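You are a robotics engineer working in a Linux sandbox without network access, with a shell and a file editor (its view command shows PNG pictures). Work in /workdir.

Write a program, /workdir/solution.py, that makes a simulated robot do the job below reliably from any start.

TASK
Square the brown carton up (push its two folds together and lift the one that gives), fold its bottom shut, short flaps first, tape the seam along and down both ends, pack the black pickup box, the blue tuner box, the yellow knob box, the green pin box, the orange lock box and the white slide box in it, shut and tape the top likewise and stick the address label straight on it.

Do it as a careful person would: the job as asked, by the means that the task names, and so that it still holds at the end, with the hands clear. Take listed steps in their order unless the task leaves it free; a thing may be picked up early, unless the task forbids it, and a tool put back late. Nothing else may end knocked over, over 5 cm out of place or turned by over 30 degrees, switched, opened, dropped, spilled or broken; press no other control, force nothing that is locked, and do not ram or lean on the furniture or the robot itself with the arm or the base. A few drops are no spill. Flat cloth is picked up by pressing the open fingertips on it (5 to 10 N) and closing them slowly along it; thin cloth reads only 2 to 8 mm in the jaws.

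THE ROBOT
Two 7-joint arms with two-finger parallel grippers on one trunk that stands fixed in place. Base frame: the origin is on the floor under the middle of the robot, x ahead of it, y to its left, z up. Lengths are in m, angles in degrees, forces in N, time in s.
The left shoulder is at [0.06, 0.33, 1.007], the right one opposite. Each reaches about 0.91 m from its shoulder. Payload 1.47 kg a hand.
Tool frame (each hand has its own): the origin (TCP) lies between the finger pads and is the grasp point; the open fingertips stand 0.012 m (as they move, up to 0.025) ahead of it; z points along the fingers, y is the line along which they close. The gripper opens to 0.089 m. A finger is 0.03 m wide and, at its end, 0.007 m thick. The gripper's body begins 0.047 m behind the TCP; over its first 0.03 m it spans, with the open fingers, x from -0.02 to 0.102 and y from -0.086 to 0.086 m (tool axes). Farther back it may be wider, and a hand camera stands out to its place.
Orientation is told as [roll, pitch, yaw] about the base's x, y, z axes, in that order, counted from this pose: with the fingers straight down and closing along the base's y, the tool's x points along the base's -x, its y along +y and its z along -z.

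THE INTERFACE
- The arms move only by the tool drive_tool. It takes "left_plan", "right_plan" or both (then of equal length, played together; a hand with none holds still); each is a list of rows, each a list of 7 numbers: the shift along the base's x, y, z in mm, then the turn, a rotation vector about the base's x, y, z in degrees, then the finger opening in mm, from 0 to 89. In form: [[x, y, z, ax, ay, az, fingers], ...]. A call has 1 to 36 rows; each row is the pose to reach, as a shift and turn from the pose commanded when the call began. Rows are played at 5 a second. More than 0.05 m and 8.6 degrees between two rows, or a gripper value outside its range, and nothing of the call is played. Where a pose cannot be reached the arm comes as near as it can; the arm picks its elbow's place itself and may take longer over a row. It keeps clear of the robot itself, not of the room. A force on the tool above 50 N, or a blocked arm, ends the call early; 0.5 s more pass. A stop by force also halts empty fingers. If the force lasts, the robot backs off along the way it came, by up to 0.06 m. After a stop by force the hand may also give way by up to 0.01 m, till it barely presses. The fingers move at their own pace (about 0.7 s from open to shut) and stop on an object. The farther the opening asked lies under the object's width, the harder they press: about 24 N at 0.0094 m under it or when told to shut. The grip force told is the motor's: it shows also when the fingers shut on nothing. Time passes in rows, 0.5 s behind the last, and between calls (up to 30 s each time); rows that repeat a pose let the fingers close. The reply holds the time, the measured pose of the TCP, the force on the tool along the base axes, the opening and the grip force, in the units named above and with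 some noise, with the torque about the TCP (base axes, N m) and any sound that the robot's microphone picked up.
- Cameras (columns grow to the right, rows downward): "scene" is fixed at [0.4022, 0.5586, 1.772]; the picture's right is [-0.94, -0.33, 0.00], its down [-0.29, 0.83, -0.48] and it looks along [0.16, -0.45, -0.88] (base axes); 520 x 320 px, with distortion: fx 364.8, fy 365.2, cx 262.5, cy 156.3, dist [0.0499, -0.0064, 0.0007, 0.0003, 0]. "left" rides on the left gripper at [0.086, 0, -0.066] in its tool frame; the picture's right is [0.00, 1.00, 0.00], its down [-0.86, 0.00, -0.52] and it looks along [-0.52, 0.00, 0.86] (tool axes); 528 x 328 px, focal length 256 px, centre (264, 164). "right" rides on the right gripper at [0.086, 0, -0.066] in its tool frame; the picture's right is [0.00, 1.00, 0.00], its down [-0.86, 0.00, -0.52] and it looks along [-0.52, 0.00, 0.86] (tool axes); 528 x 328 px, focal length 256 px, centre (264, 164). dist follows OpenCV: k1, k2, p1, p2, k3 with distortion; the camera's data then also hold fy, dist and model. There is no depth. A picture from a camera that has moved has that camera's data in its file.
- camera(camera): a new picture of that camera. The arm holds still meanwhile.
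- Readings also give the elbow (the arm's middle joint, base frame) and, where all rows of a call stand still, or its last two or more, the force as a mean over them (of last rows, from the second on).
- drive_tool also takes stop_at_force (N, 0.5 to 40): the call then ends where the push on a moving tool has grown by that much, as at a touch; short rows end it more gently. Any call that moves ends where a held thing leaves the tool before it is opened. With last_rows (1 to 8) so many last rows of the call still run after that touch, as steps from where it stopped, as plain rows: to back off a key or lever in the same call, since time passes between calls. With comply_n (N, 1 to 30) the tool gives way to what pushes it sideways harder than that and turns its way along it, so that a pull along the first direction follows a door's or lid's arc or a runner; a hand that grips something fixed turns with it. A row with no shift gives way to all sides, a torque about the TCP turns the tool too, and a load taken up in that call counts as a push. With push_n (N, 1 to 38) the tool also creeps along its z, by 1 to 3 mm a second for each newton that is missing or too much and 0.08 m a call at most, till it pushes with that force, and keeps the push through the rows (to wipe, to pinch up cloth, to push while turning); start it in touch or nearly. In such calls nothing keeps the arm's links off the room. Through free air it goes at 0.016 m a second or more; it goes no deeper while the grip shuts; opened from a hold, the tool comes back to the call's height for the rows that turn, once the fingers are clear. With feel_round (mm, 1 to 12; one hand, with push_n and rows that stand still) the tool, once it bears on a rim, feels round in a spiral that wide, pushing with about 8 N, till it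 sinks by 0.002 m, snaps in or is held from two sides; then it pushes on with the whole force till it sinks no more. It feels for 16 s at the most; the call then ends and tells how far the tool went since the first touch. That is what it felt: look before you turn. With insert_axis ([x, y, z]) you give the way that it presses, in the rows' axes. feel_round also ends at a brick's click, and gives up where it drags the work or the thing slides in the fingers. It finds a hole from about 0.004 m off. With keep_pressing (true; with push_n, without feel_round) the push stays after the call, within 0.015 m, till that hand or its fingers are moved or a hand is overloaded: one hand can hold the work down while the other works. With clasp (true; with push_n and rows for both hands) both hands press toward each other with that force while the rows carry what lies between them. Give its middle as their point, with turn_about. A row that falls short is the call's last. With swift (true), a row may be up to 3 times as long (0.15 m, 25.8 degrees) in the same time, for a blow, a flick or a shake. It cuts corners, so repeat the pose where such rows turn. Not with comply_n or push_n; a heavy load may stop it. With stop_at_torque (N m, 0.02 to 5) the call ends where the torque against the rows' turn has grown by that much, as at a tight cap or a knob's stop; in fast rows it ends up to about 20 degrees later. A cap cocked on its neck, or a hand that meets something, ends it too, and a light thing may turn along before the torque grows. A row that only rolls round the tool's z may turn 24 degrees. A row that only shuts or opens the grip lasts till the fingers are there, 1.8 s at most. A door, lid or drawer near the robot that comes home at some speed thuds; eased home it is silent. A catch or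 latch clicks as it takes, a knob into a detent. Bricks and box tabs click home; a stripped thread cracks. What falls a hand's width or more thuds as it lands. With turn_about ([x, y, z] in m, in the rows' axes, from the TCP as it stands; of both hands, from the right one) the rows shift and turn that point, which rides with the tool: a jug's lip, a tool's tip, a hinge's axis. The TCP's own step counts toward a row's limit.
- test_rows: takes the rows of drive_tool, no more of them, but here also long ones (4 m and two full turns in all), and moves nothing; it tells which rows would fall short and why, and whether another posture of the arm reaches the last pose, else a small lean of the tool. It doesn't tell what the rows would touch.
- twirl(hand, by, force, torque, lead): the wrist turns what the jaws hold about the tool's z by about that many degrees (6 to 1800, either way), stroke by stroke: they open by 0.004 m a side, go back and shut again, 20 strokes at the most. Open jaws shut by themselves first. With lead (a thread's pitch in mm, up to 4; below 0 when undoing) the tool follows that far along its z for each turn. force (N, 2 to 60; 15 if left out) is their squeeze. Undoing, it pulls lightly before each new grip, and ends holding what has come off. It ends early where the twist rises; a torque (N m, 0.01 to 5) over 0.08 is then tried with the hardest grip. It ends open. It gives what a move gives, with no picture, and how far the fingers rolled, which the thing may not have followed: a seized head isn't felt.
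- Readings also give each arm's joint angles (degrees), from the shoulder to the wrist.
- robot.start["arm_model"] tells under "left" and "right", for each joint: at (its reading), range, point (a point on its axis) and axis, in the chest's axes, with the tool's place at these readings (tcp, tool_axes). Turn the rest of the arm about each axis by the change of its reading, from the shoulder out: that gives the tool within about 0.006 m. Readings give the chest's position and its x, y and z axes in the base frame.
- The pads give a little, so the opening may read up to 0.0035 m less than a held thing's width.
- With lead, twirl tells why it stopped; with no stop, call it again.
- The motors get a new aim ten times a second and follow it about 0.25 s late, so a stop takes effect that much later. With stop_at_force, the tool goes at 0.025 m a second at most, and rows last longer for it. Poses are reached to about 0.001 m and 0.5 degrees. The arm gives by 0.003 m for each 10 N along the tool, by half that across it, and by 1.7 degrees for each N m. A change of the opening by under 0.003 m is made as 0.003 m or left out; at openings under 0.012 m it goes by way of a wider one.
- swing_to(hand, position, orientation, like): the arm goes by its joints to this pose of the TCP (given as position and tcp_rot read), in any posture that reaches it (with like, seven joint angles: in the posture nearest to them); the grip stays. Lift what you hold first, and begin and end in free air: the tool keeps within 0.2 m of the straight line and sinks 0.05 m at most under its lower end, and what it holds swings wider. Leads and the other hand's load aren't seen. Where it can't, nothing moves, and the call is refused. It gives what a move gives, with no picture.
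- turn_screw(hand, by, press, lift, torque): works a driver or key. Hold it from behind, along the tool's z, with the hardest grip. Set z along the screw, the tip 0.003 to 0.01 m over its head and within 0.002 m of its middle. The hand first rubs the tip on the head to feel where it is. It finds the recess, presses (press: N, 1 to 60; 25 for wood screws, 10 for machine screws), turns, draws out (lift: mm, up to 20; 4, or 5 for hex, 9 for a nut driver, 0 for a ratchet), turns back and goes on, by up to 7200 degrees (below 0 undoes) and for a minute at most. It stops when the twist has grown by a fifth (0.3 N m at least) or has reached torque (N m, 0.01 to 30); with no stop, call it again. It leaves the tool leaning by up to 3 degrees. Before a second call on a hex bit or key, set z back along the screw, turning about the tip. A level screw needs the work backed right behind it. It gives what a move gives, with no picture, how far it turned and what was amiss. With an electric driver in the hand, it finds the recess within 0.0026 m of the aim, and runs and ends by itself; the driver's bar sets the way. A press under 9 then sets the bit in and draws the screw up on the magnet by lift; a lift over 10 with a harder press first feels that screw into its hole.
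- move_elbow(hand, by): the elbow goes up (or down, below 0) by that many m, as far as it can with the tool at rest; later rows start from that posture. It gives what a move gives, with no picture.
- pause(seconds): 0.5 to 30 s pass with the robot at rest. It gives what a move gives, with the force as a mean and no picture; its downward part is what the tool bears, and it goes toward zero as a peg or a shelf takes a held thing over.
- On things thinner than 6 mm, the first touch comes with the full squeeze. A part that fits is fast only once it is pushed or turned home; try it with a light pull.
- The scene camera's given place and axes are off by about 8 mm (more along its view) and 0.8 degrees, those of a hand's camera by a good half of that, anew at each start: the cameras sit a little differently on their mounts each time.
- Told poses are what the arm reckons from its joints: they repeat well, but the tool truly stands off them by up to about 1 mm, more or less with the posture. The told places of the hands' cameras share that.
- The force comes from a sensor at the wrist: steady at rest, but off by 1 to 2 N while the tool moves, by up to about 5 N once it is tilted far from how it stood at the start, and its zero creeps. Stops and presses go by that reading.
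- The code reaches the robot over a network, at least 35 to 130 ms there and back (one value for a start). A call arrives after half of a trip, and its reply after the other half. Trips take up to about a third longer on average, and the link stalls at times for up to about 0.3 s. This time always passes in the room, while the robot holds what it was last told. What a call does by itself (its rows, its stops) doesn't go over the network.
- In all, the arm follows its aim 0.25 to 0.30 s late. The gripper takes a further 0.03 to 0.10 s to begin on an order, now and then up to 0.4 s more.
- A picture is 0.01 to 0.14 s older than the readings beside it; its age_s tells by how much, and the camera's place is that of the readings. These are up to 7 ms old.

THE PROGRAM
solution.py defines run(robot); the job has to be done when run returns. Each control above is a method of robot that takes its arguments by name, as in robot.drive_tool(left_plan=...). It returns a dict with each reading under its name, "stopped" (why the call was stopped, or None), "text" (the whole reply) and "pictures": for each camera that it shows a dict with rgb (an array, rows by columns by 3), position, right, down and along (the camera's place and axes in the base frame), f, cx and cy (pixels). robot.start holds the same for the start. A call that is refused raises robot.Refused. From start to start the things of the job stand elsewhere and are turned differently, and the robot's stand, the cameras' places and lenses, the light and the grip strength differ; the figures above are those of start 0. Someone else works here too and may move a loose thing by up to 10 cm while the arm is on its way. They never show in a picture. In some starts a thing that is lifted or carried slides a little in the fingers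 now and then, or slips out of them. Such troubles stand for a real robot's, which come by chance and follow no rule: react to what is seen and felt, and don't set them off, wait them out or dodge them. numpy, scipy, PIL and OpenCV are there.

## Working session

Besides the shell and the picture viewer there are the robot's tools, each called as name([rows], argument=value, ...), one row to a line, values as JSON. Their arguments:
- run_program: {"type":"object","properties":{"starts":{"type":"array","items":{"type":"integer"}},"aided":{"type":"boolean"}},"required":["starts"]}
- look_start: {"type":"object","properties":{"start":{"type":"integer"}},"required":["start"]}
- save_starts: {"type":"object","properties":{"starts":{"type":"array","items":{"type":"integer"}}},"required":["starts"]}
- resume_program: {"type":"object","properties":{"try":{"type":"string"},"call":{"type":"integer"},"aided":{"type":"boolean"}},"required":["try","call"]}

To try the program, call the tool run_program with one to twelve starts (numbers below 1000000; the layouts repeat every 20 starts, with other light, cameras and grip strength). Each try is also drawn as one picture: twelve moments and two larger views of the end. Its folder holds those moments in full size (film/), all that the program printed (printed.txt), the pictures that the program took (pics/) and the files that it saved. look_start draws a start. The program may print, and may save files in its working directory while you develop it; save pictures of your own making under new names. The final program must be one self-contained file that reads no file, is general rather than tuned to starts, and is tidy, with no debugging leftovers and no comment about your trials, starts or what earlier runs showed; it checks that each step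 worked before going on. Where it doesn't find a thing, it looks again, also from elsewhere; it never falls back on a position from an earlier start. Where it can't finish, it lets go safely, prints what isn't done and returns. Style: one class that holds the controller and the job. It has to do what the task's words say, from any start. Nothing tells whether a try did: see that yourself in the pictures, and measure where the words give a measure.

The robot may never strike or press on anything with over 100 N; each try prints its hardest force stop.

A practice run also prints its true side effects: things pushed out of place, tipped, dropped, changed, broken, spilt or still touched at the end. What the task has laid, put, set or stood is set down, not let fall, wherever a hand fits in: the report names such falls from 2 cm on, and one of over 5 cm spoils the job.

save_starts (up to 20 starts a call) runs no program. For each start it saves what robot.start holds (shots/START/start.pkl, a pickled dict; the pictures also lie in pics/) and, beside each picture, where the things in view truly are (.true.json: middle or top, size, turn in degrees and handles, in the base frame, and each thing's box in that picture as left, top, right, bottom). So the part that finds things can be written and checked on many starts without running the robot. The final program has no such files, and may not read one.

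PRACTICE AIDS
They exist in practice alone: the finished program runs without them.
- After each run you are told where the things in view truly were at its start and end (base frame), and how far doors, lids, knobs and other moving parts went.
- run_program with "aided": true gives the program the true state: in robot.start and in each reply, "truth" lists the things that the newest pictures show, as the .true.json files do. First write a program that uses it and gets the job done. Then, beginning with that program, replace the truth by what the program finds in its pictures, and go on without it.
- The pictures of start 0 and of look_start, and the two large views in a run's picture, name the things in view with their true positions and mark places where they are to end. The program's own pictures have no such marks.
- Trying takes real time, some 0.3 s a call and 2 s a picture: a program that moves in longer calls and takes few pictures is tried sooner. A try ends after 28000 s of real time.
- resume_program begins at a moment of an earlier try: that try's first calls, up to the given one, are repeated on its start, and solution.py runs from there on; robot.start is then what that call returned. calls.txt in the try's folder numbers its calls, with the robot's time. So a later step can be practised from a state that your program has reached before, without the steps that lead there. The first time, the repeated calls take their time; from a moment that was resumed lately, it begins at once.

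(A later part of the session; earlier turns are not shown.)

```bash
cd /workdir && wc -l core.py sight.py eyes.py job.py && cat core.py
```

```text
   538 core.py
   290 sight.py
   269 eyes.py
  1001 job.py
  2098 total
import functools
import math
import re

import cv2
import numpy as np
from scipy.spatial.transform import Rotation

X, Y, Z = np.eye(3)
HANDS = ('left', 'right')
SIDE = {'left': -1, 'right': 1}
TABLE = 0.85

# ---------------------------------------------------------------- geometry

def vec(*parts):
    return np.array(parts, float)


def unit(v):
    return v / np.linalg.norm(v, axis=-1, keepdims=True)


def sind(angle):
    return np.sin(np.radians(angle))


def cosd(angle):
    return np.cos(np.radians(angle))


def level(heading):
    """Level unit vectors of those headings."""
    return np.stack([cosd(heading), sind(heading), np.zeros_like(heading)], -1)


def heading_of(v):
    return math.degrees(math.atan2(v[1], v[0]))


def wrap(angle, period=360):
    return (angle + period / 2) % period - period / 2


def at_height(point, z):
    return vec(point[0], point[1], z)


def turn(axis, angle):
    return Rotation.from_rotvec(unit(axis) * math.radians(angle)).as_matrix()


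def turn_between(a, b):
    """Rotation vector, in degrees, that takes the axes a to the axes b."""
    return np.degrees(Rotation.from_matrix(b @ a.T).as_rotvec())


def frame(z, x):
    """Tool axes with the fingers along z and the camera as far toward x as that allows."""
    z = unit(z)
    x = unit(x - (x @ z) * z)
    return np.column_stack([x, np.cross(z, x), z])


DOWN = frame(-Z, -X)

# A pose is (TCP, tool axes, opening in mm).

def shifted(pose, by):
    return pose[0] + by, pose[1], pose[2]


def opened(pose, opening):
    return pose[0], pose[1], opening


def backed(pose, by):
    return shifted(pose, -by * pose[1][:, 2])


def carried(pose, pivot, rotation, to):
    """The pose after what it holds has turned about pivot, and pivot has gone to another place."""
    return to + rotation @ (pose[0] - pivot), rotation @ pose[1], pose[2]


def between(a, b, share):
    rotation = Rotation.from_rotvec(np.radians(turn_between(a[1], b[1])) * share).as_matrix()
    return a[0] + (b[0] - a[0]) * share, rotation @ a[1], a[2] + (b[2] - a[2]) * share


def subdivide(paths, step, angle):
    """Equally long lists of poses, filled in so that no hand goes or turns more than that at once."""
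    rows = {hand: [] for hand in paths}
    for k in range(len(next(iter(paths.values()))) - 1):
        count = max(math.ceil(max(np.linalg.norm(p[k + 1][0] - p[k][0]) / step,
                                  np.linalg.norm(turn_between(p[k][1], p[k + 1][1])) / angle, 1) - 1e-6)
                    for p in paths.values())
        for hand, p in paths.items():
            rows[hand] += [between(p[k], p[k + 1], i / count) for i in range(1, count + 1)]
    return rows


def tip_lead(opening):
    """How far the fingertips stand ahead of the TCP."""
    return math.sqrt(0.055 ** 2 - (opening / 2000 - 0.009) ** 2) - 0.030


def view_pose(target, distance, azimuth, elevation, roll=0):
    """The pose from which a hand's camera looks down on the target, and sees it clear of the shut fingers."""
    along = cosd(elevation) * level(azimuth) - sind(elevation) * Z
    right = turn(along, roll) @ level(azimuth - 90)
    axes = turn(right, -8) @ np.column_stack([right, np.cross(along, right), along]) @ CAMERA_AXES.T
    return target - distance * along - axes @ CAMERA_AT, axes, 0


def touching(axes, point, normal, opening=0):
    """Pose whose fingertips, centred over the point, just touch the plane there."""
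    n = axes.T @ normal
    rim = 0.015 * abs(n[0]) + (0.007 + opening / 2000) * abs(n[1])
    return point + normal * rim - axes[:, 2] * tip_lead(opening), axes, opening


# ---------------------------------------------------------------- the arms

SHOULDER = {'left': vec(0.06, 0.33, 1.007), 'right': vec(0.06, -0.33, 1.007)}
UPPER_ARM, FOREARM, WRIST_TO_TCP = vec(0.0525, 0, 0.293), vec(-0.0775, 0, 0.3425), vec(-0.076, 0, 0.247)
JOINT_LOW, JOINT_HIGH = vec(-175, -116, -175, -3, -175, -95, -175), vec(175, 118, 175, 181, 175, 178, 175)
FLANGE = np.diag([-1.0, -1.0, 1.0])
SPINE = vec(-0.18, 0, 1), None, vec(0.1, 0, 1)
PEDESTALS = np.array([(*(SHOULDER[hand] - Z * down), 0.095) for hand in HANDS for down in (0, 0.1, 0.2)])
CAMERA_AT = vec(0.086, 0, -0.066)
CAMERA_AXES = np.array([[0, 1, 0], [-0.8563, 0, -0.5165], [-0.5165, 0, 0.8563]]).T

# Balls (x, y, z, radius) that fill the links and the gripper, each in its own axes.
LINK_BALLS = {
    2: [(0, 0, 0, .07), (0, 0, .08, .055), (0, 0, .15, .052), (.02, 0, .22, .052)],
    3: [(0, .04, 0, .056), (0, -.04, 0, .056), (-.05, 0, .07, .055), (-.0775, 0, .14, .048),
        (-.0775, 0, .21, .046), (-.0775, 0, .28, .046)],
    5: [(0, .03, 0, .05), (0, -.03, 0, .05), (-.076, 0, 0, .046), (-.076, 0, .05, .045), (-.076, 0, .1, .042)],
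}
BODY_BALLS = [(0, 0, -.115, .04), (0, .026, -.075, .028), (0, -.026, -.075, .028), (-.035, 0, -.1, .023),
              (-.047, 0, -.085, .012),
              (.092, 0, -.083, .024), (.075, 0, -.115, .014), (.055, 0, -.14, .014)]


def spin(axis, angles):
    """Rotation matrices about the base's y (1) or z (2), one for each angle in radians."""
    i, j = ((2, 0), (0, 1))[axis - 1]
    m = np.zeros(np.shape(angles) + (3, 3))
    m[..., axis, axis] = 1
    m[..., i, i] = m[..., j, j] = np.cos(angles)
    m[..., j, i] = np.sin(angles)
    m[..., i, j] = -m[..., j, i]
    return m


def joint_signs(hand):
    return np.array([SIDE[hand], 1] * 3 + [SIDE[hand]])


def chain(hand, q):
    """For postures q (n x 7): each joint's place and the axes of the link after it, the TCP and the tool's axes."""
    angles = np.radians(q * joint_signs(hand))
    axes, links = np.eye(3), []
    for k in range(7):
        axes = axes @ spin(2 - k % 2, angles[:, k])
        links.append(axes)
    shoulder = np.tile(SHOULDER[hand], (len(q), 1))
    elbow = shoulder + links[2] @ UPPER_ARM
    wrist = elbow + links[3] @ FOREARM
    tcp = wrist + links[5] @ WRIST_TO_TCP
    return [shoulder] * 3 + [elbow, wrist, wrist, tcp], links, tcp, links[6] @ FLANGE


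def postures(hand, pose, step=6):
    """All postures that reach the pose, in steps of the last joint."""
    last = np.radians(np.arange(-168, 169, step)).repeat(2)
    branch = np.tile([1, -1], len(last) // 2)
    hand_axes = pose[1] @ FLANGE @ spin(2, -last)
    to_wrist = pose[0] - hand_axes @ WRIST_TO_TCP - SHOULDER[hand]
    upper, fore = np.linalg.norm(UPPER_ARM), np.linalg.norm(FOREARM)
    bend = ((to_wrist ** 2).sum(1) - upper ** 2 - fore ** 2) / (2 * upper * fore)
    elbow = math.atan2(*UPPER_ARM[::2]) - math.atan2(*FOREARM[::2]) + np.arccos(np.clip(bend, -1, 1))
    line, fore_axis = unit(UPPER_ARM + spin(1, elbow) @ FOREARM), spin(1, elbow)[:, :, 2]
    aim, pitch_axis = unit(to_wrist), hand_axes[:, :, 1]
    across = aim - (aim * pitch_axis).sum(1, keepdims=True) * pitch_axis
    share = (line * fore_axis).sum(1) / np.linalg.norm(across, axis=1)
    forearm = (share[:, None] * unit(across)
               + (branch * np.sqrt(np.clip(1 - share ** 2, 0, 1)))[:, None] * np.cross(pitch_axis, unit(across)))

    def triad(a, b):
        c = unit(np.cross(a, b) + 1e-12)
        return np.stack([a, c, np.cross(a, c)], -1)

    arm = triad(aim, forearm) @ triad(line, fore_axis).transpose(0, 2, 1)
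    rest = (arm @ spin(1, elbow)).transpose(0, 2, 1) @ hand_axes
    q = np.degrees(np.stack([np.arctan2(arm[:, 1, 2], arm[:, 0, 2]), np.arccos(np.clip(arm[:, 2, 2], -1, 1)),
                             np.arctan2(arm[:, 2, 1], -arm[:, 2, 0]), elbow, np.arctan2(-rest[:, 0, 1], rest[:, 1, 1]),
                             np.arctan2(-rest[:, 2, 0], rest[:, 2, 2]), last], 1))[(abs(bend) < 1) & (abs(share) < 1)]
    q = np.vstack([q, wrap(q * [1, -1, 1, 1, 1, 1, 1] + [180, 0, 180, 0, 0, 0, 0])]) * joint_signs(hand)
    return q[(joint_room(q) > 5) & (abs(q[:, [0, 2]]).max(1) < 135)]


def joint_room(q):
    return np.minimum(q - JOINT_LOW, JOINT_HIGH - q).min(-1)


def jacobian(hand, places, links, tcp):
    """How the tool shifts and, weighted with a lever of 0.2 m, turns with each joint (n x 7 x 6)."""
    pivots = np.stack([links[k][:, :, 2 - k % 2] for k in range(7)], 1) * joint_signs(hand)[:, None]
    return np.concatenate([np.cross(pivots, tcp[:, None] - np.stack(places, 1)), 0.2 * pivots], 2)


def follow(hand, q, poses):
    """The postures (poses x n x 7) that the robot's least-motion rule runs through, and how far each run falls short."""
    run, short = [q], np.zeros(len(q))
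    for a, b in zip(poses, poses[1:]):
        for target, axes, _ in subdivide({hand: [a, b]}, 0.025, 7)[hand] + [b]:
            places, links, tcp, tool = chain(hand, q)
            rates = jacobian(hand, places, links, tcp)
            error = np.hstack([target - tcp, 0.1 * np.cross(tool, axes, axis=-2).sum(2)])
            change = np.degrees(rates @ np.linalg.solve(rates.transpose(0, 2, 1) @ rates + 2e-5 * np.eye(6), error[:, :, None]))[:, :, 0]
            q = q + np.clip(change, -25, 25)
        short = np.maximum(short, np.linalg.norm(b[0] - chain(hand, q)[2], axis=1))
        run.append(q)
    return np.array(run), short


def balls(hand, q, opening):
    """Balls (n x m x 4) that fill the arm, the gripper and, as the last two, the fingertips."""
    places, links, tcp, tool = chain(hand, q)
    half, tip = opening / 2000, tip_lead(opening)
    fingers = [(0, side * (half + out), tip - back, radius)
               for out, back, radius in ((.025, .06, .022), (.006, .033, .015), (.001, .011, .011)) for side in (1, -1)]
    parts = [(places[k], links[k], LINK_BALLS[k]) for k in LINK_BALLS] + [(tcp, tool, BODY_BALLS + fingers)]
    centres = [origin[:, None] + np.array(part)[:, :3] @ axes.transpose(0, 2, 1) for origin, axes, part in parts]
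    radii = np.array([ball[3] for _, _, part in parts for ball in part])
    return np.concatenate([np.concatenate(centres, 1), np.broadcast_to(radii[:, None], (len(q), len(radii), 1))], 2)


def ball_gap(a, b):
    apart = np.linalg.norm(a[..., :, None, :3] - b[..., None, :, :3], axis=-1)
    return (apart - a[..., :, None, 3] - b[..., None, :, 3]).min((-1, -2))


def block_gap(some_balls, block):
    """Least room between the balls and a block, given as centre, heading (None for an upright drum) and half sizes."""
    centre, heading, half = block
    out = abs((some_balls[..., :3] - centre) @ turn(Z, heading or 0))
    if heading is None:
        out = np.stack([np.hypot(out[..., 0], out[..., 1]) - half[0], out[..., 2] - half[2]], -1)
    else:
        out = out - half
    distance = np.linalg.norm(np.maximum(out, 0), axis=-1) + np.minimum(out.max(-1), 0)
    return (distance - some_balls[..., 3]).min(-1)


def shortfall(room, wanted):
    """Cost that is 0 with the wanted room, 1 with half of it and 4 with none."""
    return 4 * np.clip(1 - room / wanted, 0, None) ** 2


def strain(hand, q):
    """How awkward the postures are: near a joint's end or a singularity, or with the elbow in or down."""
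    places, links, tcp, _ = chain(hand, q)
    freedom = np.linalg.svd(jacobian(hand, places, links, tcp), compute_uv=False)[:, -1]
    aim, elbow = unit(places[4] - places[0]), places[3] - places[0]
    up = unit(Z - aim * aim[:, 2:])
    swivel = np.degrees(np.arctan2((elbow * np.cross(aim, up)).sum(1) * SIDE[hand], (elbow * up).sum(1)))
    return (2 * shortfall(joint_room(q) - 3, 24) + 2 * shortfall(q[:, 3] - 25, 24) + shortfall(165 - q[:, 3], 16)
            + shortfall(freedom, 0.05) + shortfall(elbow[:, 0] + 0.32, 0.18) + ((swivel - 25) / 70) ** 2 + (q[:, 4] / 200) ** 2)


class Core:
    """Drives the robot, keeps track of the things on the bench, and does the job."""

    def __init__(self, robot):
        self.robot, self.reply = robot, robot.start
        self.aim = {hand: self.measured(hand) for hand in HANDS}
        self.random = np.random.default_rng(0)
        self.busy = {}              # the hands that hold something, with the widths that it may read
        self.blocks = {}            # the room that each thing on the bench takes
        self.barred = []            # postures that the robot has refused
        self.whim = 0               # how much chance has a say in the choice of postures
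        self.rips = 0               # how often the tape has been heard to rip off its roll
        self.doubted = np.zeros(3)  # the last place at which a thing was missed
        self.turning = []           # the states that the carton may be in while it is being turned
        self.fallen = set()         # the boxes that have been taken up and not seen at their place since
        self.cameras = self.gun_place = self.seat = self.label_hand = None
        self.gun_is_out = False

    # ------------------------------------------------------------ readings

    def measured(self, hand):
        axes = Rotation.from_euler('xyz', self.reply[hand + '_tcp_rot'], degrees=True).as_matrix() @ DOWN
        return vec(*self.reply[hand + '_position']), axes, min(89.0, self.width(hand))

    def width(self, hand):
        return 1000 * self.reply[hand + '_grip_width']

    def force(self, hand):
        return vec(*self.reply[hand + '_ft_force'])

    def joints(self, hand):
        return vec(*self.reply[hand + '_joint angles'])

    def resync(self, hand):
        self.aim[hand] = opened(self.measured(hand), self.aim[hand][2])

    # ------------------------------------------------------------ straight moves

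    def play(self, paths, step=0.04, angle=8.0, rest=0, loose=False, **options):
        """Drives the hands through their poses together.

        Tells whether it ended early: by a stop that was asked for or, if loose, at the end of an arm's reach."""
        rows = subdivide({hand: [self.aim[hand]] + list(p) for hand, p in paths.items()}, step, angle)
        rows = {hand: r + r[-1:] * rest for hand, r in rows.items()}
        while len(next(iter(rows.values()))):
            self.reply = self.robot.drive_tool(**options, **{
                hand + '_plan': [[*map(float, (p - self.aim[hand][0]) * 1000),
                                  *map(float, turn_between(self.aim[hand][1], axes)), float(opening)]
                                 for p, axes, opening in r[:36]] for hand, r in rows.items()})
            why, text = self.reply['stopped'], self.reply['text']
            self.rips += str(self.reply.get('heard')).count('rip')
            short = re.search(r'row (\d+): [^)]*short by ([\d.]+) m and ([\d.]+)', text)
            done = int(re.search(r'stopped in row (\d+)', text).group(1)) if why else int(short.group(1)) if short else 36
            for hand, r in rows.items():
                self.aim[hand] = r[:done][-1]
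            if why or short:
                for hand in rows:
                    self.resync(hand)
                if why and 'left the tool' in why:
                    print('   stop:', why, self.busy, [self.width(hand) for hand in HANDS])
                    if not self.still_held():
                        raise RuntimeError('a thing slipped out of the fingers')
                    rows = subdivide({hand: [self.aim[hand]] + r[done - 1:] for hand, r in rows.items()}, step, angle)
                    continue
                if (why and 'as much as was asked' in why) or (short and loose):
                    return True
                raise RuntimeError(f'a move ended early ({why or short.group(0)})')
            rows = {hand: r[36:] for hand, r in rows.items()}
        return False

    def go(self, hand, *poses, **options):
        return self.play({hand: poses}, **options)

    def shift(self, hand, by, **options):
        return self.go(hand, shifted(self.aim[hand], by), **options)

    def grip(self, hand, opening):
        self.aim[hand] = opened(self.aim[hand], opening)
        self.go(hand, self.aim[hand], rest=4)

    def wait(self, seconds):
        self.reply = self.robot.pause(seconds=seconds)

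    def hold(self, hand, opening, least, most, what):
        """Closes the fingers on a thing whose width lies between least and most."""
        self.grip(hand, opening)
        if not least < self.width(hand) < most:
            print('   width', self.width(hand))
            self.grip(hand, min(most + 20, 89))
            raise RuntimeError(f'{what} is not between the fingers')
        self.busy[hand] = (opening + self.width(hand)) / 2, self.width(hand) + 20

    def release(self, opening, *hands):
        for hand in hands:
            self.busy.pop(hand, None)
        self.play({hand: [opened(self.aim[hand], opening)] for hand in hands}, rest=4)

    def still_held(self):
        """Whether all that was held still is. Fingers that have lost their hold are opened."""
        if self.busy:
            self.wait(1)
        lost = [hand for hand, (least, most) in self.busy.items() if not least < self.width(hand) < most]
        for hand in lost:
            self.resync(hand)
            self.release(min(self.width(hand) + 30, 89), hand)
        return not lost

    # ------------------------------------------------------------ planning

    def body(self, hand, q=None):
        """The arm's balls. Those of fingertips that carry the label are large enough to hold it."""
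        shapes = balls(hand, self.joints(hand)[None] if q is None else q, self.aim[hand][2])
        shapes[:, -2:, 3] += 0.045 * (hand == self.label_hand and hand in self.busy)
        return shapes

    def room(self, shapes, touched=()):
        """Room that an arm's balls (poses x ... x 4) have to the trunk and to the things on the table.

        touched tells for some things from which pose on they do not count."""
        room = np.min([ball_gap(shapes[..., 10:, :], PEDESTALS), block_gap(shapes, SPINE),
                       (shapes[..., 8:-2, 2] - shapes[..., 8:-2, 3]).min(-1) - TABLE], 0)
        for name, block in self.blocks.items():
            count = 2 * touched[name] if name in touched else len(room)
            room[:count] = np.minimum(room[:count], block_gap(shapes[:count, ..., 4:, :], block))
        return room

    def is_barred(self, hand, q):
        """Which of the postures are like one that the robot has just refused."""
        return np.any([0 * q[:, 0]] + [abs(q - barred).max(1) < 15 for which, barred in self.barred if which == hand], 0)

    def rate(self, hand, path, touched):
        """The best few ways in which the arm can play the path, each as cost, first posture and balls on the way."""
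        poses = [path[0]] + [between(a, b, share) for a, b in zip(path, path[1:]) for share in (0.5, 1)]
        q = postures(hand, poses[0])
        if not len(q):
            return []
        q = q[np.argsort(strain(hand, q))[:50 if len(path) < 8 else 120:2]]
        run, short = follow(hand, q, poses)
        strides = [3 + np.linalg.norm(b[0] - a[0]) / 0.004 + np.linalg.norm(turn_between(a[1], b[1])) for a, b in zip(poses, poses[1:])]
        haste = (abs(np.diff(run, axis=0)).max(2) / np.reshape(strides, (-1, 1))).max(0, initial=0)
        shapes = np.array([balls(hand, r, pose[2]) for r, pose in zip(run, poses)])
        cost = (strain(hand, run.reshape(-1, 7)).reshape(run.shape[:2]).max(0) + 2000 * np.clip(short - 0.001, 0, None)
                + 2 * shortfall(self.room(shapes, touched).min(0), 0.012) + 4 * np.clip(haste - 1.2, 0, None)
                + abs(q - self.joints(hand)).max(1) / 600 + abs(q - self.home(hand))[:, :3].max(1) / 300 + 8 * self.is_barred(hand, q)
                + self.whim * self.random.random(len(q)))
        return [(cost[k], q[k], shapes[:, k]) for k in np.argsort(cost)[:6:2]]

    def choose(self, path, options, **touched):
        """Cost, option and first posture for each hand in options, such that path(hand, option) suits the arms best.

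        Earlier options are preferred. A hand without options stays where it is or, if it is free, goes home."""
        found = {}
        for hand in HANDS:
            found[hand] = [] if hand in options else [(0, None, None, self.body(hand))]
            if hand not in options and hand not in self.busy:
                found[hand].append((0.1, None, self.home(hand), self.body(hand, self.home(hand)[None])))
            for rank, option in enumerate(options.get(hand, ())):
                found[hand] += [(cost + rank / max(10, len(options[hand])), option, q, shapes)
                                for cost, q, shapes in self.rate(hand, path(hand, option), touched)]
            found[hand] = sorted(found[hand], key=lambda way: way[0])[:14]
        best = 1e6, None, None
        for left in found['left']:
            for right in found['right']:
                if left[0] + right[0] < best[0]:
                    gap = ball_gap(left[3], right[3]).min()
                    cost = left[0] + right[0] + 2 * shortfall(gap, 0.03) + 0.2 * shortfall(gap, 0.08)
                    if cost < best[0]:
                        ways = {'left': left, 'right': right}
                        best = (cost, {hand: ways[hand][1] for hand in options},
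                                {hand: way[2] for hand, way in ways.items() if way[2] is not None})
                        self.note = f'L {left[0]:.1f} R {right[0]:.1f} gap {1000 * gap:.0f}'
        return best

    def enter(self, path, options, **touched):
        """Chooses among the options and brings the hands to the first poses of their paths."""
        self.barred = []
        for _ in range(4):
            cost, chosen, starts = self.choose(path, options, **touched)
            if cost < 40 and self.travel(starts):
                self.play({hand: path(hand, option)[:1] for hand, option in chosen.items()}, rest=3)
                return chosen
        raise RuntimeError('the arms cannot reach the work')

    @staticmethod
    @functools.cache
    def home(hand):
        pose = vec(0.3, -0.5 * SIDE[hand], 1.2), turn(Z, -160 * SIDE[hand]) @ DOWN, 0
        q = postures(hand, pose)
        return q[strain(hand, q).argmin()]

    def raised(self, hand, q, by):
        """The posture nearest to q with the tool moved up and toward the shoulder."""
        _, _, tcp, tool = chain(hand, q[None])
        shift = by * (Z + 0.4 * unit(at_height(SHOULDER[hand] - tcp[0], 0)))
        return follow(hand, q[None], [(tcp[0], tool[0], 0), (tcp[0] + shift, tool[0], 0)])[0][-1, 0]

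    def route(self, hand, a, b, other):
        """The postures of a way from a to b past the other arm's balls, and how much room it lacks."""
        up_a, up_b, home = self.raised(hand, a, 0.12), self.raised(hand, b, 0.12), self.home(hand)
        ways = [[a, b], [a, up_a, b], [a, up_b, b], [a, up_a, up_b, b], [a, up_a, home, up_b, b]]
        vias = (up_a + up_b) / 2 + self.random.normal(0, 25, (150, 7))
        for via in vias[np.argsort(strain(hand, vias) + 2 * chain(hand, vias)[3][:, 2, 2])[:60]]:
            ways.append([a, up_a, via, up_b, b] if len(ways) % 2 else [a, (a + up_a) / 2, via, b])
        best = None
        for stops in ways:
            legs = [np.linspace(p, q, 4 * math.ceil(abs(q - p).max() / 36 + 1e-6) + 1)[1:] for p, q in zip(stops, stops[1:])]
            way = np.vstack([a] + legs)
            shapes = self.body(hand, way)
            things = self.room(shapes)
            lack = (joint_room(way[1:]).min() < 3) + 0.02 * self.is_barred(hand, way[4::4]).sum()
            from_ends = np.linalg.norm(shapes[:, -1, :3] - shapes[[0, -1], None, -1, :3], axis=-1)
            for room, wanted in ((things, 0.03), (ball_gap(shapes, other), 0.05)):
                needed = np.minimum((room[[0, -1], None] - 0.003 + 0.15 * from_ends).min(0), wanted)
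                lack += max(0, (needed - room).max())
            if best is None or lack < best[1] - 0.002:
                best = way[4::4], lack
            if lack < 0.002:
                break
        return best[0], best[1] + max(0, 0.015 - ball_gap(shapes[-1], other[0]))

    def ways_to(self, goals):
        """The arms' ways to the postures, one arm after the other; if need be, one of them first goes home."""
        hands, best = list(goals), None
        moves = [[(hand, goals[hand]) for hand in order] for order in (hands, hands[::-1])[:len(hands)]]
        for steps in moves + [[(hand, self.home(hand))] + order for order in moves for hand in HANDS
                              if hand != order[0][0] and (hand in goals or hand not in self.busy)]:
            now, ways = {hand: self.joints(hand) for hand in HANDS}, []
            for hand, goal in steps:
                other = HANDS[hand == 'left']
                if abs(goal - now[hand]).max() > 1:
                    ways.append((hand, *self.route(hand, now[hand], goal, self.body(other, now[other][None]))))
                now[hand] = goal
            lack = sum(way[2] for way in ways)
            if best is None or lack < best[0] - 0.002:
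                best = lack, ways
            if lack < 0.004:
                break
        if best[0] > 0.004:  # dbg
            print(f'   travel lacks {1000 * best[0]:.0f} mm')
        return [(hand, q) for hand, way, _ in best[1] for q in way]

    def travel(self, goals):
        """Takes the arms through free air to the postures. Tells whether the robot found a way."""
        for _ in range(3):
            try:
                for hand, q in self.ways_to(goals):
                    self.swing(hand, q)
                return True
            except self.robot.Refused:
                print('   refused', hand, q.round(), __import__('sys').exc_info()[1])
                self.barred.append((hand, q))
        return False

    def swing(self, hand, q):
        _, _, tcp, tool = chain(hand, q[None])
        angles = Rotation.from_matrix(tool[0] @ DOWN).as_euler('xyz', degrees=True)
        self.reply = self.robot.swing_to(hand=hand, position=tcp[0].tolist(), orientation=angles.tolist(), like=q.tolist())
        self.resync(hand)
        if self.reply['stopped']:
            raise RuntimeError(f"a swing ended early ({self.reply['stopped']})")
        if abs(self.joints(hand) - q)[[1, 3, 4, 5, 6]].max() > 8:  # dbg
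            print('   posture asked', q.round(), 'got', self.joints(hand).round())

    def park(self, *hands):
        self.travel({hand: self.home(hand) for hand in hands})
```

```bash
cd /workdir && sed -n 1,420p job.py
```

```text
from eyes import *

# ---------------------------------------------------------------- how the job is done

FOLD = HALF_LENGTH + HALF_WIDTH - CARD
# How the hands stand at the folds (offset along the fold, lean), and how high and slanted the right one holds its fold.
STANCES = {'left': [(-0.01, lean) for lean in (0, 12, 24)], 'right': [(-0.01, 0)]}
HOLDS = [(0.0065, 8), (0.002, 1), (0.008, 8), (0.003, -6)]
# How the left hand takes the carton by a long flap: offset along it, slant, and the camera's side.
PINCHES = [(offset, slant, 1) for offset in (-0.045, -0.07) for slant in (30, 40, 20, 50)]
STRIP, LABEL_SPOT = 0.02, vec(0, -0.03, SHUT)

ROLLER, ROLLER_RADIUS = vec(0.140, -0.049, 0), 0.012
# Where the roller's axle passes the carton: beyond its ends, over its top, and at the tape's tails.
END, TOP, TAIL, MIDWAY = OUTER[0] + ROLLER_RADIUS + 0.002, SHUT + ROLLER_RADIUS + 0.005, SHUT - 0.054, -0.015
GUN_HULL = np.vstack([(HANDLE + GUN_EDGES[1]) * [1, 1, side] for side in (1, -1)])
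GUN_BLOCKS = {'handle': ((-0.08, -0.019, 0), (0.068, 0.011, 0.017)), 'roll': ((0.038, 0.007, 0), (0.053, 0.053, 0.029)),
              'nose': ((0.09, -0.035, 0), (0.063, 0.027, 0.029))}
AT_THE_GUN = dict.fromkeys([*GUN_BLOCKS, 'clutter'], 0)


class Job(Eyes):

    # ------------------------------------------------------------ the job

    def steps(self):
        def shut(end):
            return [(f'fold the short {end} flaps', self.fold_short_flaps), (f'fold the long {end} flaps', self.fold_long_flaps),
                    (f'tape the {end} from one end', self.tape_half), ('put the tape gun back', self.end_taping),
                    *[('give the carton a quarter turn', functools.partial(self.turn_carton, quarter)) for quarter in (1, 0)],
                    (f'tape the {end} from the other end', self.tape_half), ('put the tape gun back', self.end_taping)]

        return [('find the things', self.survey), ('square the carton up', self.square_up), ('stand it up', self.stand_up),
                *shut('bottom'), ('lay it on its side', self.lay_on_side), ('set it upright', self.set_upright),
                ('spread its flaps', self.spread_flaps), *[(f'pack the {name} box', functools.partial(self.pack, name)) for name in BOXES],
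                *shut('top'), ('take the label', self.take_label), ('stick the label on', self.stick_label),
                ('smooth the label', self.smooth_label)]

    def run(self):
        steps = self.steps()
        for k, (what, step) in enumerate(steps):
            if not self.insist(what, step):
                print('Not done:', ', '.join(what for what, _ in steps[k:]))
                break
        self.insist('clear the hands', self.finish)

    def insist(self, what, step):
        """Does the step, and after a mishap begins it again with a new look and in other postures. Tells whether it got done."""
        self.doubted = np.zeros(3)
        for attempt in range(8):
            self.whim = min(attempt, 3) / 2
            try:
                if attempt:
                    self.recover()
                step()
                return True
            except (RuntimeError, self.robot.Refused) as mishap:
                print(f'Could not {what}: {mishap}')
        return False

    def is_missed(self, place, seen):
        """Whether a thing isn't seen at its place, unless a new look has just found it there again."""
        missed = not seen and np.linalg.norm(place - self.doubted) > 0.005
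        if missed:
            self.doubted = place
        return missed

    def confirm(self, name, place, seen):
        if self.is_missed(place, seen):
            raise RuntimeError(f'{name} is not where it was')

    def recover(self):
        self.free_hands()
        if 'carton' in self.blocks:
            self.see_carton()

    def free_hands(self):
        """Sets down what the hands carry, but for the label, and takes them off the work."""
        for hand in HANDS:
            self.resync(hand)
        self.still_held()
        self.lay_gun_down()
        carrying = [hand for hand in self.busy if hand != self.label_hand]
        if carrying:
            self.play({hand: [shifted(self.aim[hand], -0.2 * Z)] for hand in carrying}, step=0.006, stop_at_force=4, loose=True)
            self.let_go(*carrying)
        for hand in HANDS:
            if self.aim[hand][0][2] < TABLE + 0.3:
                self.go(hand, backed(self.aim[hand], 0.03), shifted(backed(self.aim[hand], 0.03), 0.07 * Z), step=0.015, loose=True)

    def finish(self):
        self.label_hand = None
        self.put_gun_back()
        self.park(*HANDS)

    def survey(self):
        """Finds the things of the job, and chooses the place to work on the carton."""
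        def found(name, find, target, reach):
            first = find(pictures, target, reach)
            return self.search(name, lambda others, _: find(others, target, reach), target) if first is None else first

        self.blocks = {'bench': (vec(0.9, 0, TABLE), 0, vec(0.65, 1.0, 0.25))}
        pictures = self.calibrate(self.survey_pictures())
        del self.blocks['bench']
        self.set_label(found('the label', self.find_label, vec(0.7, -0.05, FEEDER_TOP), (0.22, 0.3)))
        label = self.label
        self.blocks['leaflet'] = at_height(label + vec(0.16, 0.24, 0), TABLE + 0.1), 0, vec(0.06, 0.13, 0.125)
        self.blocks['clutter'] = at_height(label + 0.35 * X, TABLE + 0.05), 0, vec(0.3, 0.7, 0.05)
        self.set_gun(found('the tape gun', self.find_gun, at_height(label + vec(-0.13, -0.4, 0), TABLE), (0.3, 0.35)))
        self.set_carton(found('the carton', lambda others, target, reach: self.find_carton(others, [vec(*target[:2], -72, 2, 0, 0, 0, 0, 1, 0)], reach),
                              at_height(label + vec(-0.18, -0.17, 0), TABLE), 0.12))
        for name in BOXES:
            self.blocks[name] = found(f'the {name} box', functools.partial(self.find_box, name), at_height(label + vec(-0.17, 0.17, 0), TABLE), (0.19, 0.33))
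        footprints = [corners(centre[None], turn(Z, heading)[None], half[None])
                      for centre, heading, half in (self.blocks[name] for name in (*BOXES, 'carton'))]
        self.bare_table = cv2.convexHull(np.float32(footprints).reshape(-1, 3)[:, :2].copy())
        spot = at_height(label + vec(np.interp(label[0], [0.62, 0.82], [-0.17, -0.225]), -0.135, 0), 0)
        self.work_place = spot, np.interp(label[0], [0.62, 0.8], [-72, -57])

    def set_label(self, label):
        self.label, self.label_axes = label[0], turn(Z, label[1])
        self.blocks['feeder'] = at_height(self.label + 0.053 * self.label_axes[:, 0], TABLE + 0.041), label[1], vec(0.06, 0.06, 0.041)

    # ------------------------------------------------------------ squaring and folding the carton

    def set_carton(self, state):
        """Notes how the carton stands, and the room that it takes."""
        self.state, self.heading, self.shear, self.lying = state, state[2], state[3], state[8]
        self.along, self.across = level(self.heading), level(self.heading + 90)
        centres, axes, halves = carton_slabs(state[None])
        self.panels = centres[0], axes[0], halves
        self.middle, points = centres[0, :4].mean(0), corners(*self.panels)
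        self.blocks['carton'] = bounding_block(points[[0, 1, 2, 3, 8, 9, 10, 11]], self.heading)
        self.blocks['flaps'] = bounding_block(points[4:8], self.heading)

    def changed(self, **changes):
        """The carton's state with those changes."""
        state = self.state.copy()
        for name, value in changes.items():
            state[STATE[name]] = value[:2] if name == 'place' else value
        return state

    def see_carton(self, **changes):
        """Looks for the carton, expecting it as last seen but for the changes, or as before or after a turn."""
        def find(pictures, reach):
            self.watch_boxes(pictures)
            return self.find_carton(pictures, self.turning or [self.state], reach)

        self.set_carton(self.changed(**changes))
        self.set_carton(self.search('the carton', find, self.middle + 0.03 * Z * (not self.lying)))
        self.turning = []

    def see_box(self, name):
        place = self.blocks[name][0]
        self.blocks[name] = self.search(f'the {name} box', lambda pictures, reach: self.find_box(name, pictures, place, (reach, reach)), place)

    def best_hand(self, path, options, **touched):
        """The lowest cost at which one of the hands can play its path alone, and that hand."""
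        return min((self.choose(path, {hand: options[hand]}, **touched)[0], hand) for hand in HANDS)

    def approach(self, path, options, **touched):
        """Brings the hands to the first poses of their paths at the carton, and makes sure that it is still there."""
        chosen = self.enter(path, options, carton=0, flaps=0, **touched)
        self.confirm('the carton', self.middle, self.carton_is_there())
        return chosen

    def on_carton(self, along, across, up):
        return self.middle + along * self.along + across * self.across + up * Z

    def both(self, pose, values, **options):
        """Plays pose(hand, value) for the values with both hands."""
        return self.play({hand: [pose(hand, value) for value in values] for hand in HANDS}, **options)

    def fold_pose(self, hand, stance, hold, angle=2, squeeze=0.0, up=0.0):
        """Shut fingers against a fold of the lying carton while its walls stand at that angle."""
        (offset, lean), (height, slant) = stance, hold
        height, slant = np.interp(angle, [16, 45], [height, 0]), np.interp(angle, [16, 45], [slant, 0])
        u, a, low = self.along, self.across, TABLE - self.middle[2]
        tilt, lift = np.interp(angle, [35, 85], [2, 52]), np.interp(angle, [45, 85], [0, 0.012])
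        if hand == 'left':
            axes = frame(sind(tilt) * u + cosd(tilt) * (sind(lean) * a - cosd(lean) * Z), u)
            corner = self.on_carton(squeeze - FOLD - 0.03 * cosd(tilt), offset, low + 0.0015 + lift + 0.007 * sind(lean))
        else:
            axes = frame(-sind(slant) * u - cosd(slant) * Z, -u)
            rise = angle - math.degrees(math.asin((0.03 * (sind(tilt) - sind(2)) + lift) / 0.21))
            corner = self.on_carton(FOLD - 0.14 * (1 - cosd(rise)) - squeeze, offset,
                                    low + height - 0.08 * max(squeeze, 0) + 0.14 * (sind(rise) - sind(2)))
        tip = corner - SIDE[hand] * 0.015 * axes[:, 0]
        return tip + up * Z - axes[:, 2] * tip_lead(0), axes, 0

    def squaring_path(self, hand, stance):
        return ([self.fold_pose(hand, stance, HOLDS[0], 2, squeeze, up) for squeeze, up in ((-0.008, 0.06), (-0.008, 0))]
                + [self.fold_pose(hand, stance, HOLDS[0], angle) for angle in (35, 60, 85, 105, 70, 40)])

    def make_room(self):
        """Slides the flat carton, if need be, to where the fingers fit in beside both of its folds."""
        start = self.state
        others = [block for name, block in self.blocks.items() if name not in ('carton', 'flaps')]
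        outline = np.array([(x, y, 0, 0) for x in np.linspace(-FOLD, FOLD, 24) for y in np.linspace(-OPEN, OPEN, 16)])
        fingers = np.array([(side * (FOLD + out), -0.01, 0.015, 0.02) for side in (1, -1) for out in (0.01, 0.025)])

        def room(shape, state):
            placed = np.column_stack([at_height(state, TABLE + 0.01) + shape[:, :3] @ turn(Z, state[2]).T, shape[:, 3]])
            return min(block_gap(placed, block) for block in others)

        def cost(move):
            return (shortfall(room(fingers, start + move), 0.02) + shortfall(room(outline, start + move), 0.012)
                    + np.linalg.norm(move) / 0.08 + 0.8 * move.any())

        ways = []
        for move in sorted((np.pad(vec(x, y) / 100, (0, 8)) for x in range(-12, 13, 2) for y in range(-12, 13, 2)), key=cost)[:60]:
            if ways and cost(move) + 0.6 > min(way[0] for way in ways):
                break
            self.set_carton(start + move)
            squaring = self.choose(self.squaring_path, STANCES, carton=0, flaps=0)[0]
            self.set_carton(self.half_open())
            ways.append((cost(move) + (squaring + self.choose(self.raising_path, {'left': PINCHES}, carton=0, flaps=0)[0]) / 3, move))
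        self.set_carton(start)
        move = min(ways, key=lambda way: way[0])[1]
        print('   room', len(ways), round(min(c for c, _ in ways), 1), (move[:2] * 1000).round(), room(fingers, start).round(3))
        if move.any():
            self.slide(self.on_carton(0.02, 0, 0.006), at_height(move, 0), 70, carton=0, flaps=0)
            self.see_carton(place=start + move)

    def slide(self, point, by, opening, **touched):
        """Draws a thing over the table under the open fingertips, which press on it at that point."""
        def path(hand, camera):
            press = touching(frame(-Z, level(self.heading + camera)), point, Z, opening)
            end = shifted(press, by + 0.004 * unit(by))
            return [shifted(press, 0.05 * Z), press, end, shifted(end, 0.05 * Z)]

        cameras = [90, -90, 0, 180]
        _, hand = self.best_hand(path, dict.fromkeys(HANDS, cameras), **touched)
        _, press, end, clear = path(hand, self.enter(path, {hand: cameras}, **touched)[hand])
        self.confirm('the carton', self.middle, self.carton_is_there())
        unloaded = self.force(hand)
        self.go(hand, shifted(press, 0.002 * Z), step=0.01)
        depth = self.press(hand, -Z, 9, unloaded, 0.0004)
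        self.go(hand, shifted(end, (0.002 - depth) * Z), step=0.004, rest=2)
        self.go(hand, clear, step=0.015)

    def half_open(self):
        """The state in which the flat carton comes to rest once its creases have been bent."""
        return self.changed(place=self.on_carton(-HALF_WIDTH * (1 - cosd(40)), 0, 0), shear=36)

    def square_up(self):
        """Pushes the folds together, lifts the right one and bends the creases past square."""
        def move(stops, **options):
            self.both(lambda hand, stop: self.fold_pose(hand, stance, hold, *stop), stops, **options)

        self.see_carton()
        if self.shear > 22:
            return
        self.make_room()
        stance = self.approach(self.squaring_path, STANCES)['left']
        for hold in HOLDS:
            squeeze = self.prise(move)
            if squeeze:
                break
        else:
            raise RuntimeError('the carton does not open')
        self.turning = [self.state, self.half_open()]
        move([(angle, np.interp(angle, [16, 40, 85], [squeeze, 0.007, 0])) for angle in (18, 21, *range(25, 106, 5))])
        self.wait(6)
        move([(angle,) for angle in range(100, 34, -5)] + [(35, -0.01), (35, -0.01, 0.1)])
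        self.set_carton(self.half_open())
        self.see_carton()
        if self.shear < 22:
            raise RuntimeError('the carton has fallen flat again')

    def prise(self, move):
        """Squeezes the flat carton and lifts one fold a little. Tells the squeeze if that has opened it, else lets go."""
        def span():
            tips = [self.measured(hand)[0] + tip_lead(0) * self.measured(hand)[1][:, 2] for hand in HANDS]
            return np.linalg.norm(tips[1] - tips[0])

        move([(2, -0.008, 0.012), (2, -0.008, 0.002)], step=0.02, rest=1)
        unloaded, squeeze = self.force('right'), 0
        move([(2, 0)], step=0.003)
        while (push := max((self.force('right') - unloaded) @ self.along, 0.75 * np.linalg.norm(self.force('left')))) < 30 and squeeze < 0.04:
            squeeze += (33 - push) * 0.00055
            move([(2, squeeze)], step=0.004, rest=1)
        flat = span()
        move([(angle, squeeze) for angle in (4, 6, 8, 10, 12, 14, 16)], rest=1)
        print(f'   square squeeze {1000*squeeze:.0f} push {push:.0f} -> {(self.force("right") - unloaded) @ self.along:.0f} shrink {1000*(flat-span()):.1f}')
        if flat - span() > 0.0016 and (self.force('right') - unloaded) @ self.along > 12:
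            return squeeze
        move([(angle, squeeze) for angle in (12, 8, 4, 2)] + [(2, -0.008, 0.002)], step=0.008)
        return None

    def pinch_upright(self, option, shear, to, heading):
        """Poses that pinch the carton's upper or far long flap and hold it upright with its middle at to."""
        offset, slant, camera = option
        back, out = (Z, -self.across) if self.lying else (self.across, Z)
        axes = frame(sind(slant) * self.along - cosd(slant) * out, camera * self.along)
        depth = np.interp(abs(slant), [40, 50], [0.015, 0.003])
        pinch = self.on_carton(offset + HALF_WIDTH * cosd(shear), 0, 0) + HALF_WIDTH * sind(shear) * back + (OPEN - depth) * out, axes, 0
        poses = [shifted(backed(opened(pinch, 50), 0.07), 0.02 * Z), opened(pinch, 50), pinch]
        high = at_height(self.middle, TABLE + 0.135)
        for share in np.linspace(0, 1, 5):
            rotation = turn(Z, share * (heading - self.heading)) @ turn(self.along, -90 * share * self.lying)
            poses.append(carried(pinch, self.middle, rotation, high + share * (to - high)))
        return poses

    def half_side(self, angle):
        """From the middle of the carton at the work place to the middle of its far wall, when sheared to that angle."""
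        return HALF_WIDTH * level(self.work_place[1] + angle)

    def sprung_shear(self):
        """Once it no longer bears its own weight, the lying carton springs open a little more."""
        return min(self.shear + 14 * self.lying, 90)

    def raising_path(self, hand, option):
        (spot, heading), shear, sprung = self.work_place, self.shear - 3 * self.lying, self.half_side(self.sprung_shear())
        poses = self.pinch_upright(option, shear, at_height(spot, TABLE + OPEN + 0.02) + sprung - self.half_side(shear), heading)
        return poses + [shifted(poses[-1], self.half_side(135) - sprung)]

    def stand_up(self):
        """Stands the half-open carton on its top flaps, and bends its creases past square so that it stays square."""
        (spot, heading), sprung, side = self.work_place, self.sprung_shear(), self.half_side
        standing, u = self.changed(place=spot, heading=heading, shear=sprung, lying=False), level(heading)

        def right_path(hand, option):
            offset, tilt, camera = option
            axes = frame(-cosd(tilt) * Z - sind(tilt) * u, camera * u)
            pinch = at_height(spot + offset * u, TABLE + 2 * OPEN + 0.005), axes, 0
            return [backed(opened(shifted(pinch, -side(sprung)), 54), 0.07)] + [shifted(pinch, -side(angle)) for angle in (sprung, 135)]

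        self.clear_place(carton_block(standing))
        poses = self.raising_path('left', self.approach(self.raising_path, {'left': PINCHES})['left'])
        self.go('left', poses[1], step=0.02)
        self.pinch('left')
        self.turning = [self.state, standing]
        self.go('left', *poses[3:-1], step=0.025, angle=6)
        self.set_carton(standing)
        options = [(offset, tilt, camera) for offset in (0.05, 0.06) for camera in (1, -1) for tilt in (20, 30, 10, 0)]
        option = self.enter(right_path, {'right': options}, carton=0, flaps=0)['right']
        self.go('right', opened(right_path('right', option)[1], 54), step=0.02)
        self.pinch('right')
        held = dict(self.aim)

        def pose(hand, angle):
            return shifted(held[hand], -SIDE[hand] * (side(angle) - side(sprung)))

        self.turning = [standing, self.changed(shear=88)]
        self.both(pose, np.linspace(sprung, 135, 19)[1:])
        self.wait(6)
        self.both(pose, np.linspace(135, 90, 10)[1:])
        self.both(lambda hand, down: shifted(pose(hand, 90), -down * Z), [0.012, 0.028], step=0.006, stop_at_force=4)
        self.let_go(*HANDS)
        self.see_carton(shear=88)
        if self.lying or abs(self.shear - 90) > 7:
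            raise RuntimeError('the carton does not stand square')

    def pinch(self, hand):
        self.hold(hand, 0, 1.5, 7, 'the flap')

    def let_go(self, *hands):
        self.release(30, *hands)
        self.play({hand: [backed(self.aim[hand], 0.07)] for hand in hands}, step=0.02, loose=True)

    def fold_short_flaps(self):
        """Folds both short flaps in at once, and far past flat, since they spring back.

        If one of them is well ahead of the other, its hand only backs up the wall."""
        def pose(hand, option, angle, up=0.0):
            tilt, lean, camera = option
            inward = -SIDE[hand] * self.along
            angle, reach = (max(-angle, 0), -0.02) if ahead[HANDS.index(hand)] else (angle, np.interp(angle, [0, 90], [0.045, 0.036]))
            axes = frame(sind(tilt) * inward + sind(lean) * self.across - Z, camera * self.along)
            flap, normal = sind(angle) * inward + cosd(angle) * Z, sind(angle) * Z - cosd(angle) * inward
            point = self.on_carton(0, 0.001 * lean, SHORT_HINGE) - HALF_LENGTH * inward + reach * flap
            return shifted(touching(axes, point + CARD / 2 * normal, normal), up * Z)

        def path(hand, option):
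            return [pose(hand, option, first - 3, 0.06)] + [pose(hand, option, angle) for angle in (first, 45, 100, 150)]

        options = {'left': [(tilt, lean, camera) for tilt, lean in ((21, 0), (30, 0), (30, 12)) for camera in (1, -1)],
                   'right': [(tilt, lean, 1) for tilt, lean in ((21, 0), (10, 0), (0, 0), (0, 12))]}
        for _ in range(3):
            angles = self.state[4:6]
            first, ahead = 1.7 * min(*angles, 0) - 15, angles[::-1] < np.minimum(angles - 30, 40)
            chosen = self.approach(path, options)
            self.both(lambda hand, angle: pose(hand, chosen[hand], angle), np.linspace(first, 150, 12))
            self.wait(10)
            self.both(lambda hand, angle: pose(hand, chosen[hand], angle), range(140, 59, -10))
            self.both(lambda hand, up: pose(hand, chosen[hand], 60, up), [0.08])
            self.see_carton(short=np.where(ahead, angles, 85))
            if min(self.state[4:6]) > 82:
                return
        if min(self.state[4:6]) < 65:
            raise RuntimeError('a short flap has sprung back')

    def flap_pose(self, kind, hand, option, angle, face):
        """Shut fingers against the outer (1) or inner (-1) face of a short or long flap; the left hand has the far long one."""
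        tilt, camera = option
        if kind == 'short':
            inward, hinge = -SIDE[hand] * self.along, self.on_carton(SIDE[hand] * HALF_LENGTH, 0, SHORT_HINGE)
        else:
            inward, hinge = SIDE[hand] * self.across, self.on_carton(-0.03, -SIDE[hand] * HALF_WIDTH, LONG_HINGE)
        toward, lean, half = (self.along, 0, 0.015) if (kind, hand) == ('long', 'left') else (inward, -tilt, 0.007)
        axes = frame(sind(tilt) * toward - cosd(tilt) * Z, camera * np.cross(Z, toward))
        slope = angle if (angle - lean) * face > 0 else lean
        normal = face * (sind(slope) * Z - cosd(slope) * inward)
        edge, depth = hinge + FLAP * (sind(angle) * inward + cosd(angle) * Z), 0.02 + half * abs(sind(slope - lean))
        return touching(axes, edge - depth * (sind(slope) * inward + cosd(slope) * Z) + CARD / 2 * normal, normal)

    def bend_flaps(self, kind, first, last, rest, hold, tilts):
        """Pushes both short or both long flaps from the first angle to the last at once, and lets them back to about rest.

        Tells whether they gave way."""
        def path(hand, option):
            poses = [self.flap_pose(kind, hand, option, angle, face) for angle in np.linspace(first, last, 4)]
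            return [backed(poses[0], 0.06)] + poses

        def pose(hand, angle):
            return self.flap_pose(kind, hand, chosen[hand], angle, face)

        face, options = np.sign(last - first), [(tilt, camera) for tilt in tilts for camera in (1, -1)]
        chosen = self.approach(path, {'left': options, 'right': options if kind == 'short' else [(35, -1), (25, -1)]})
```

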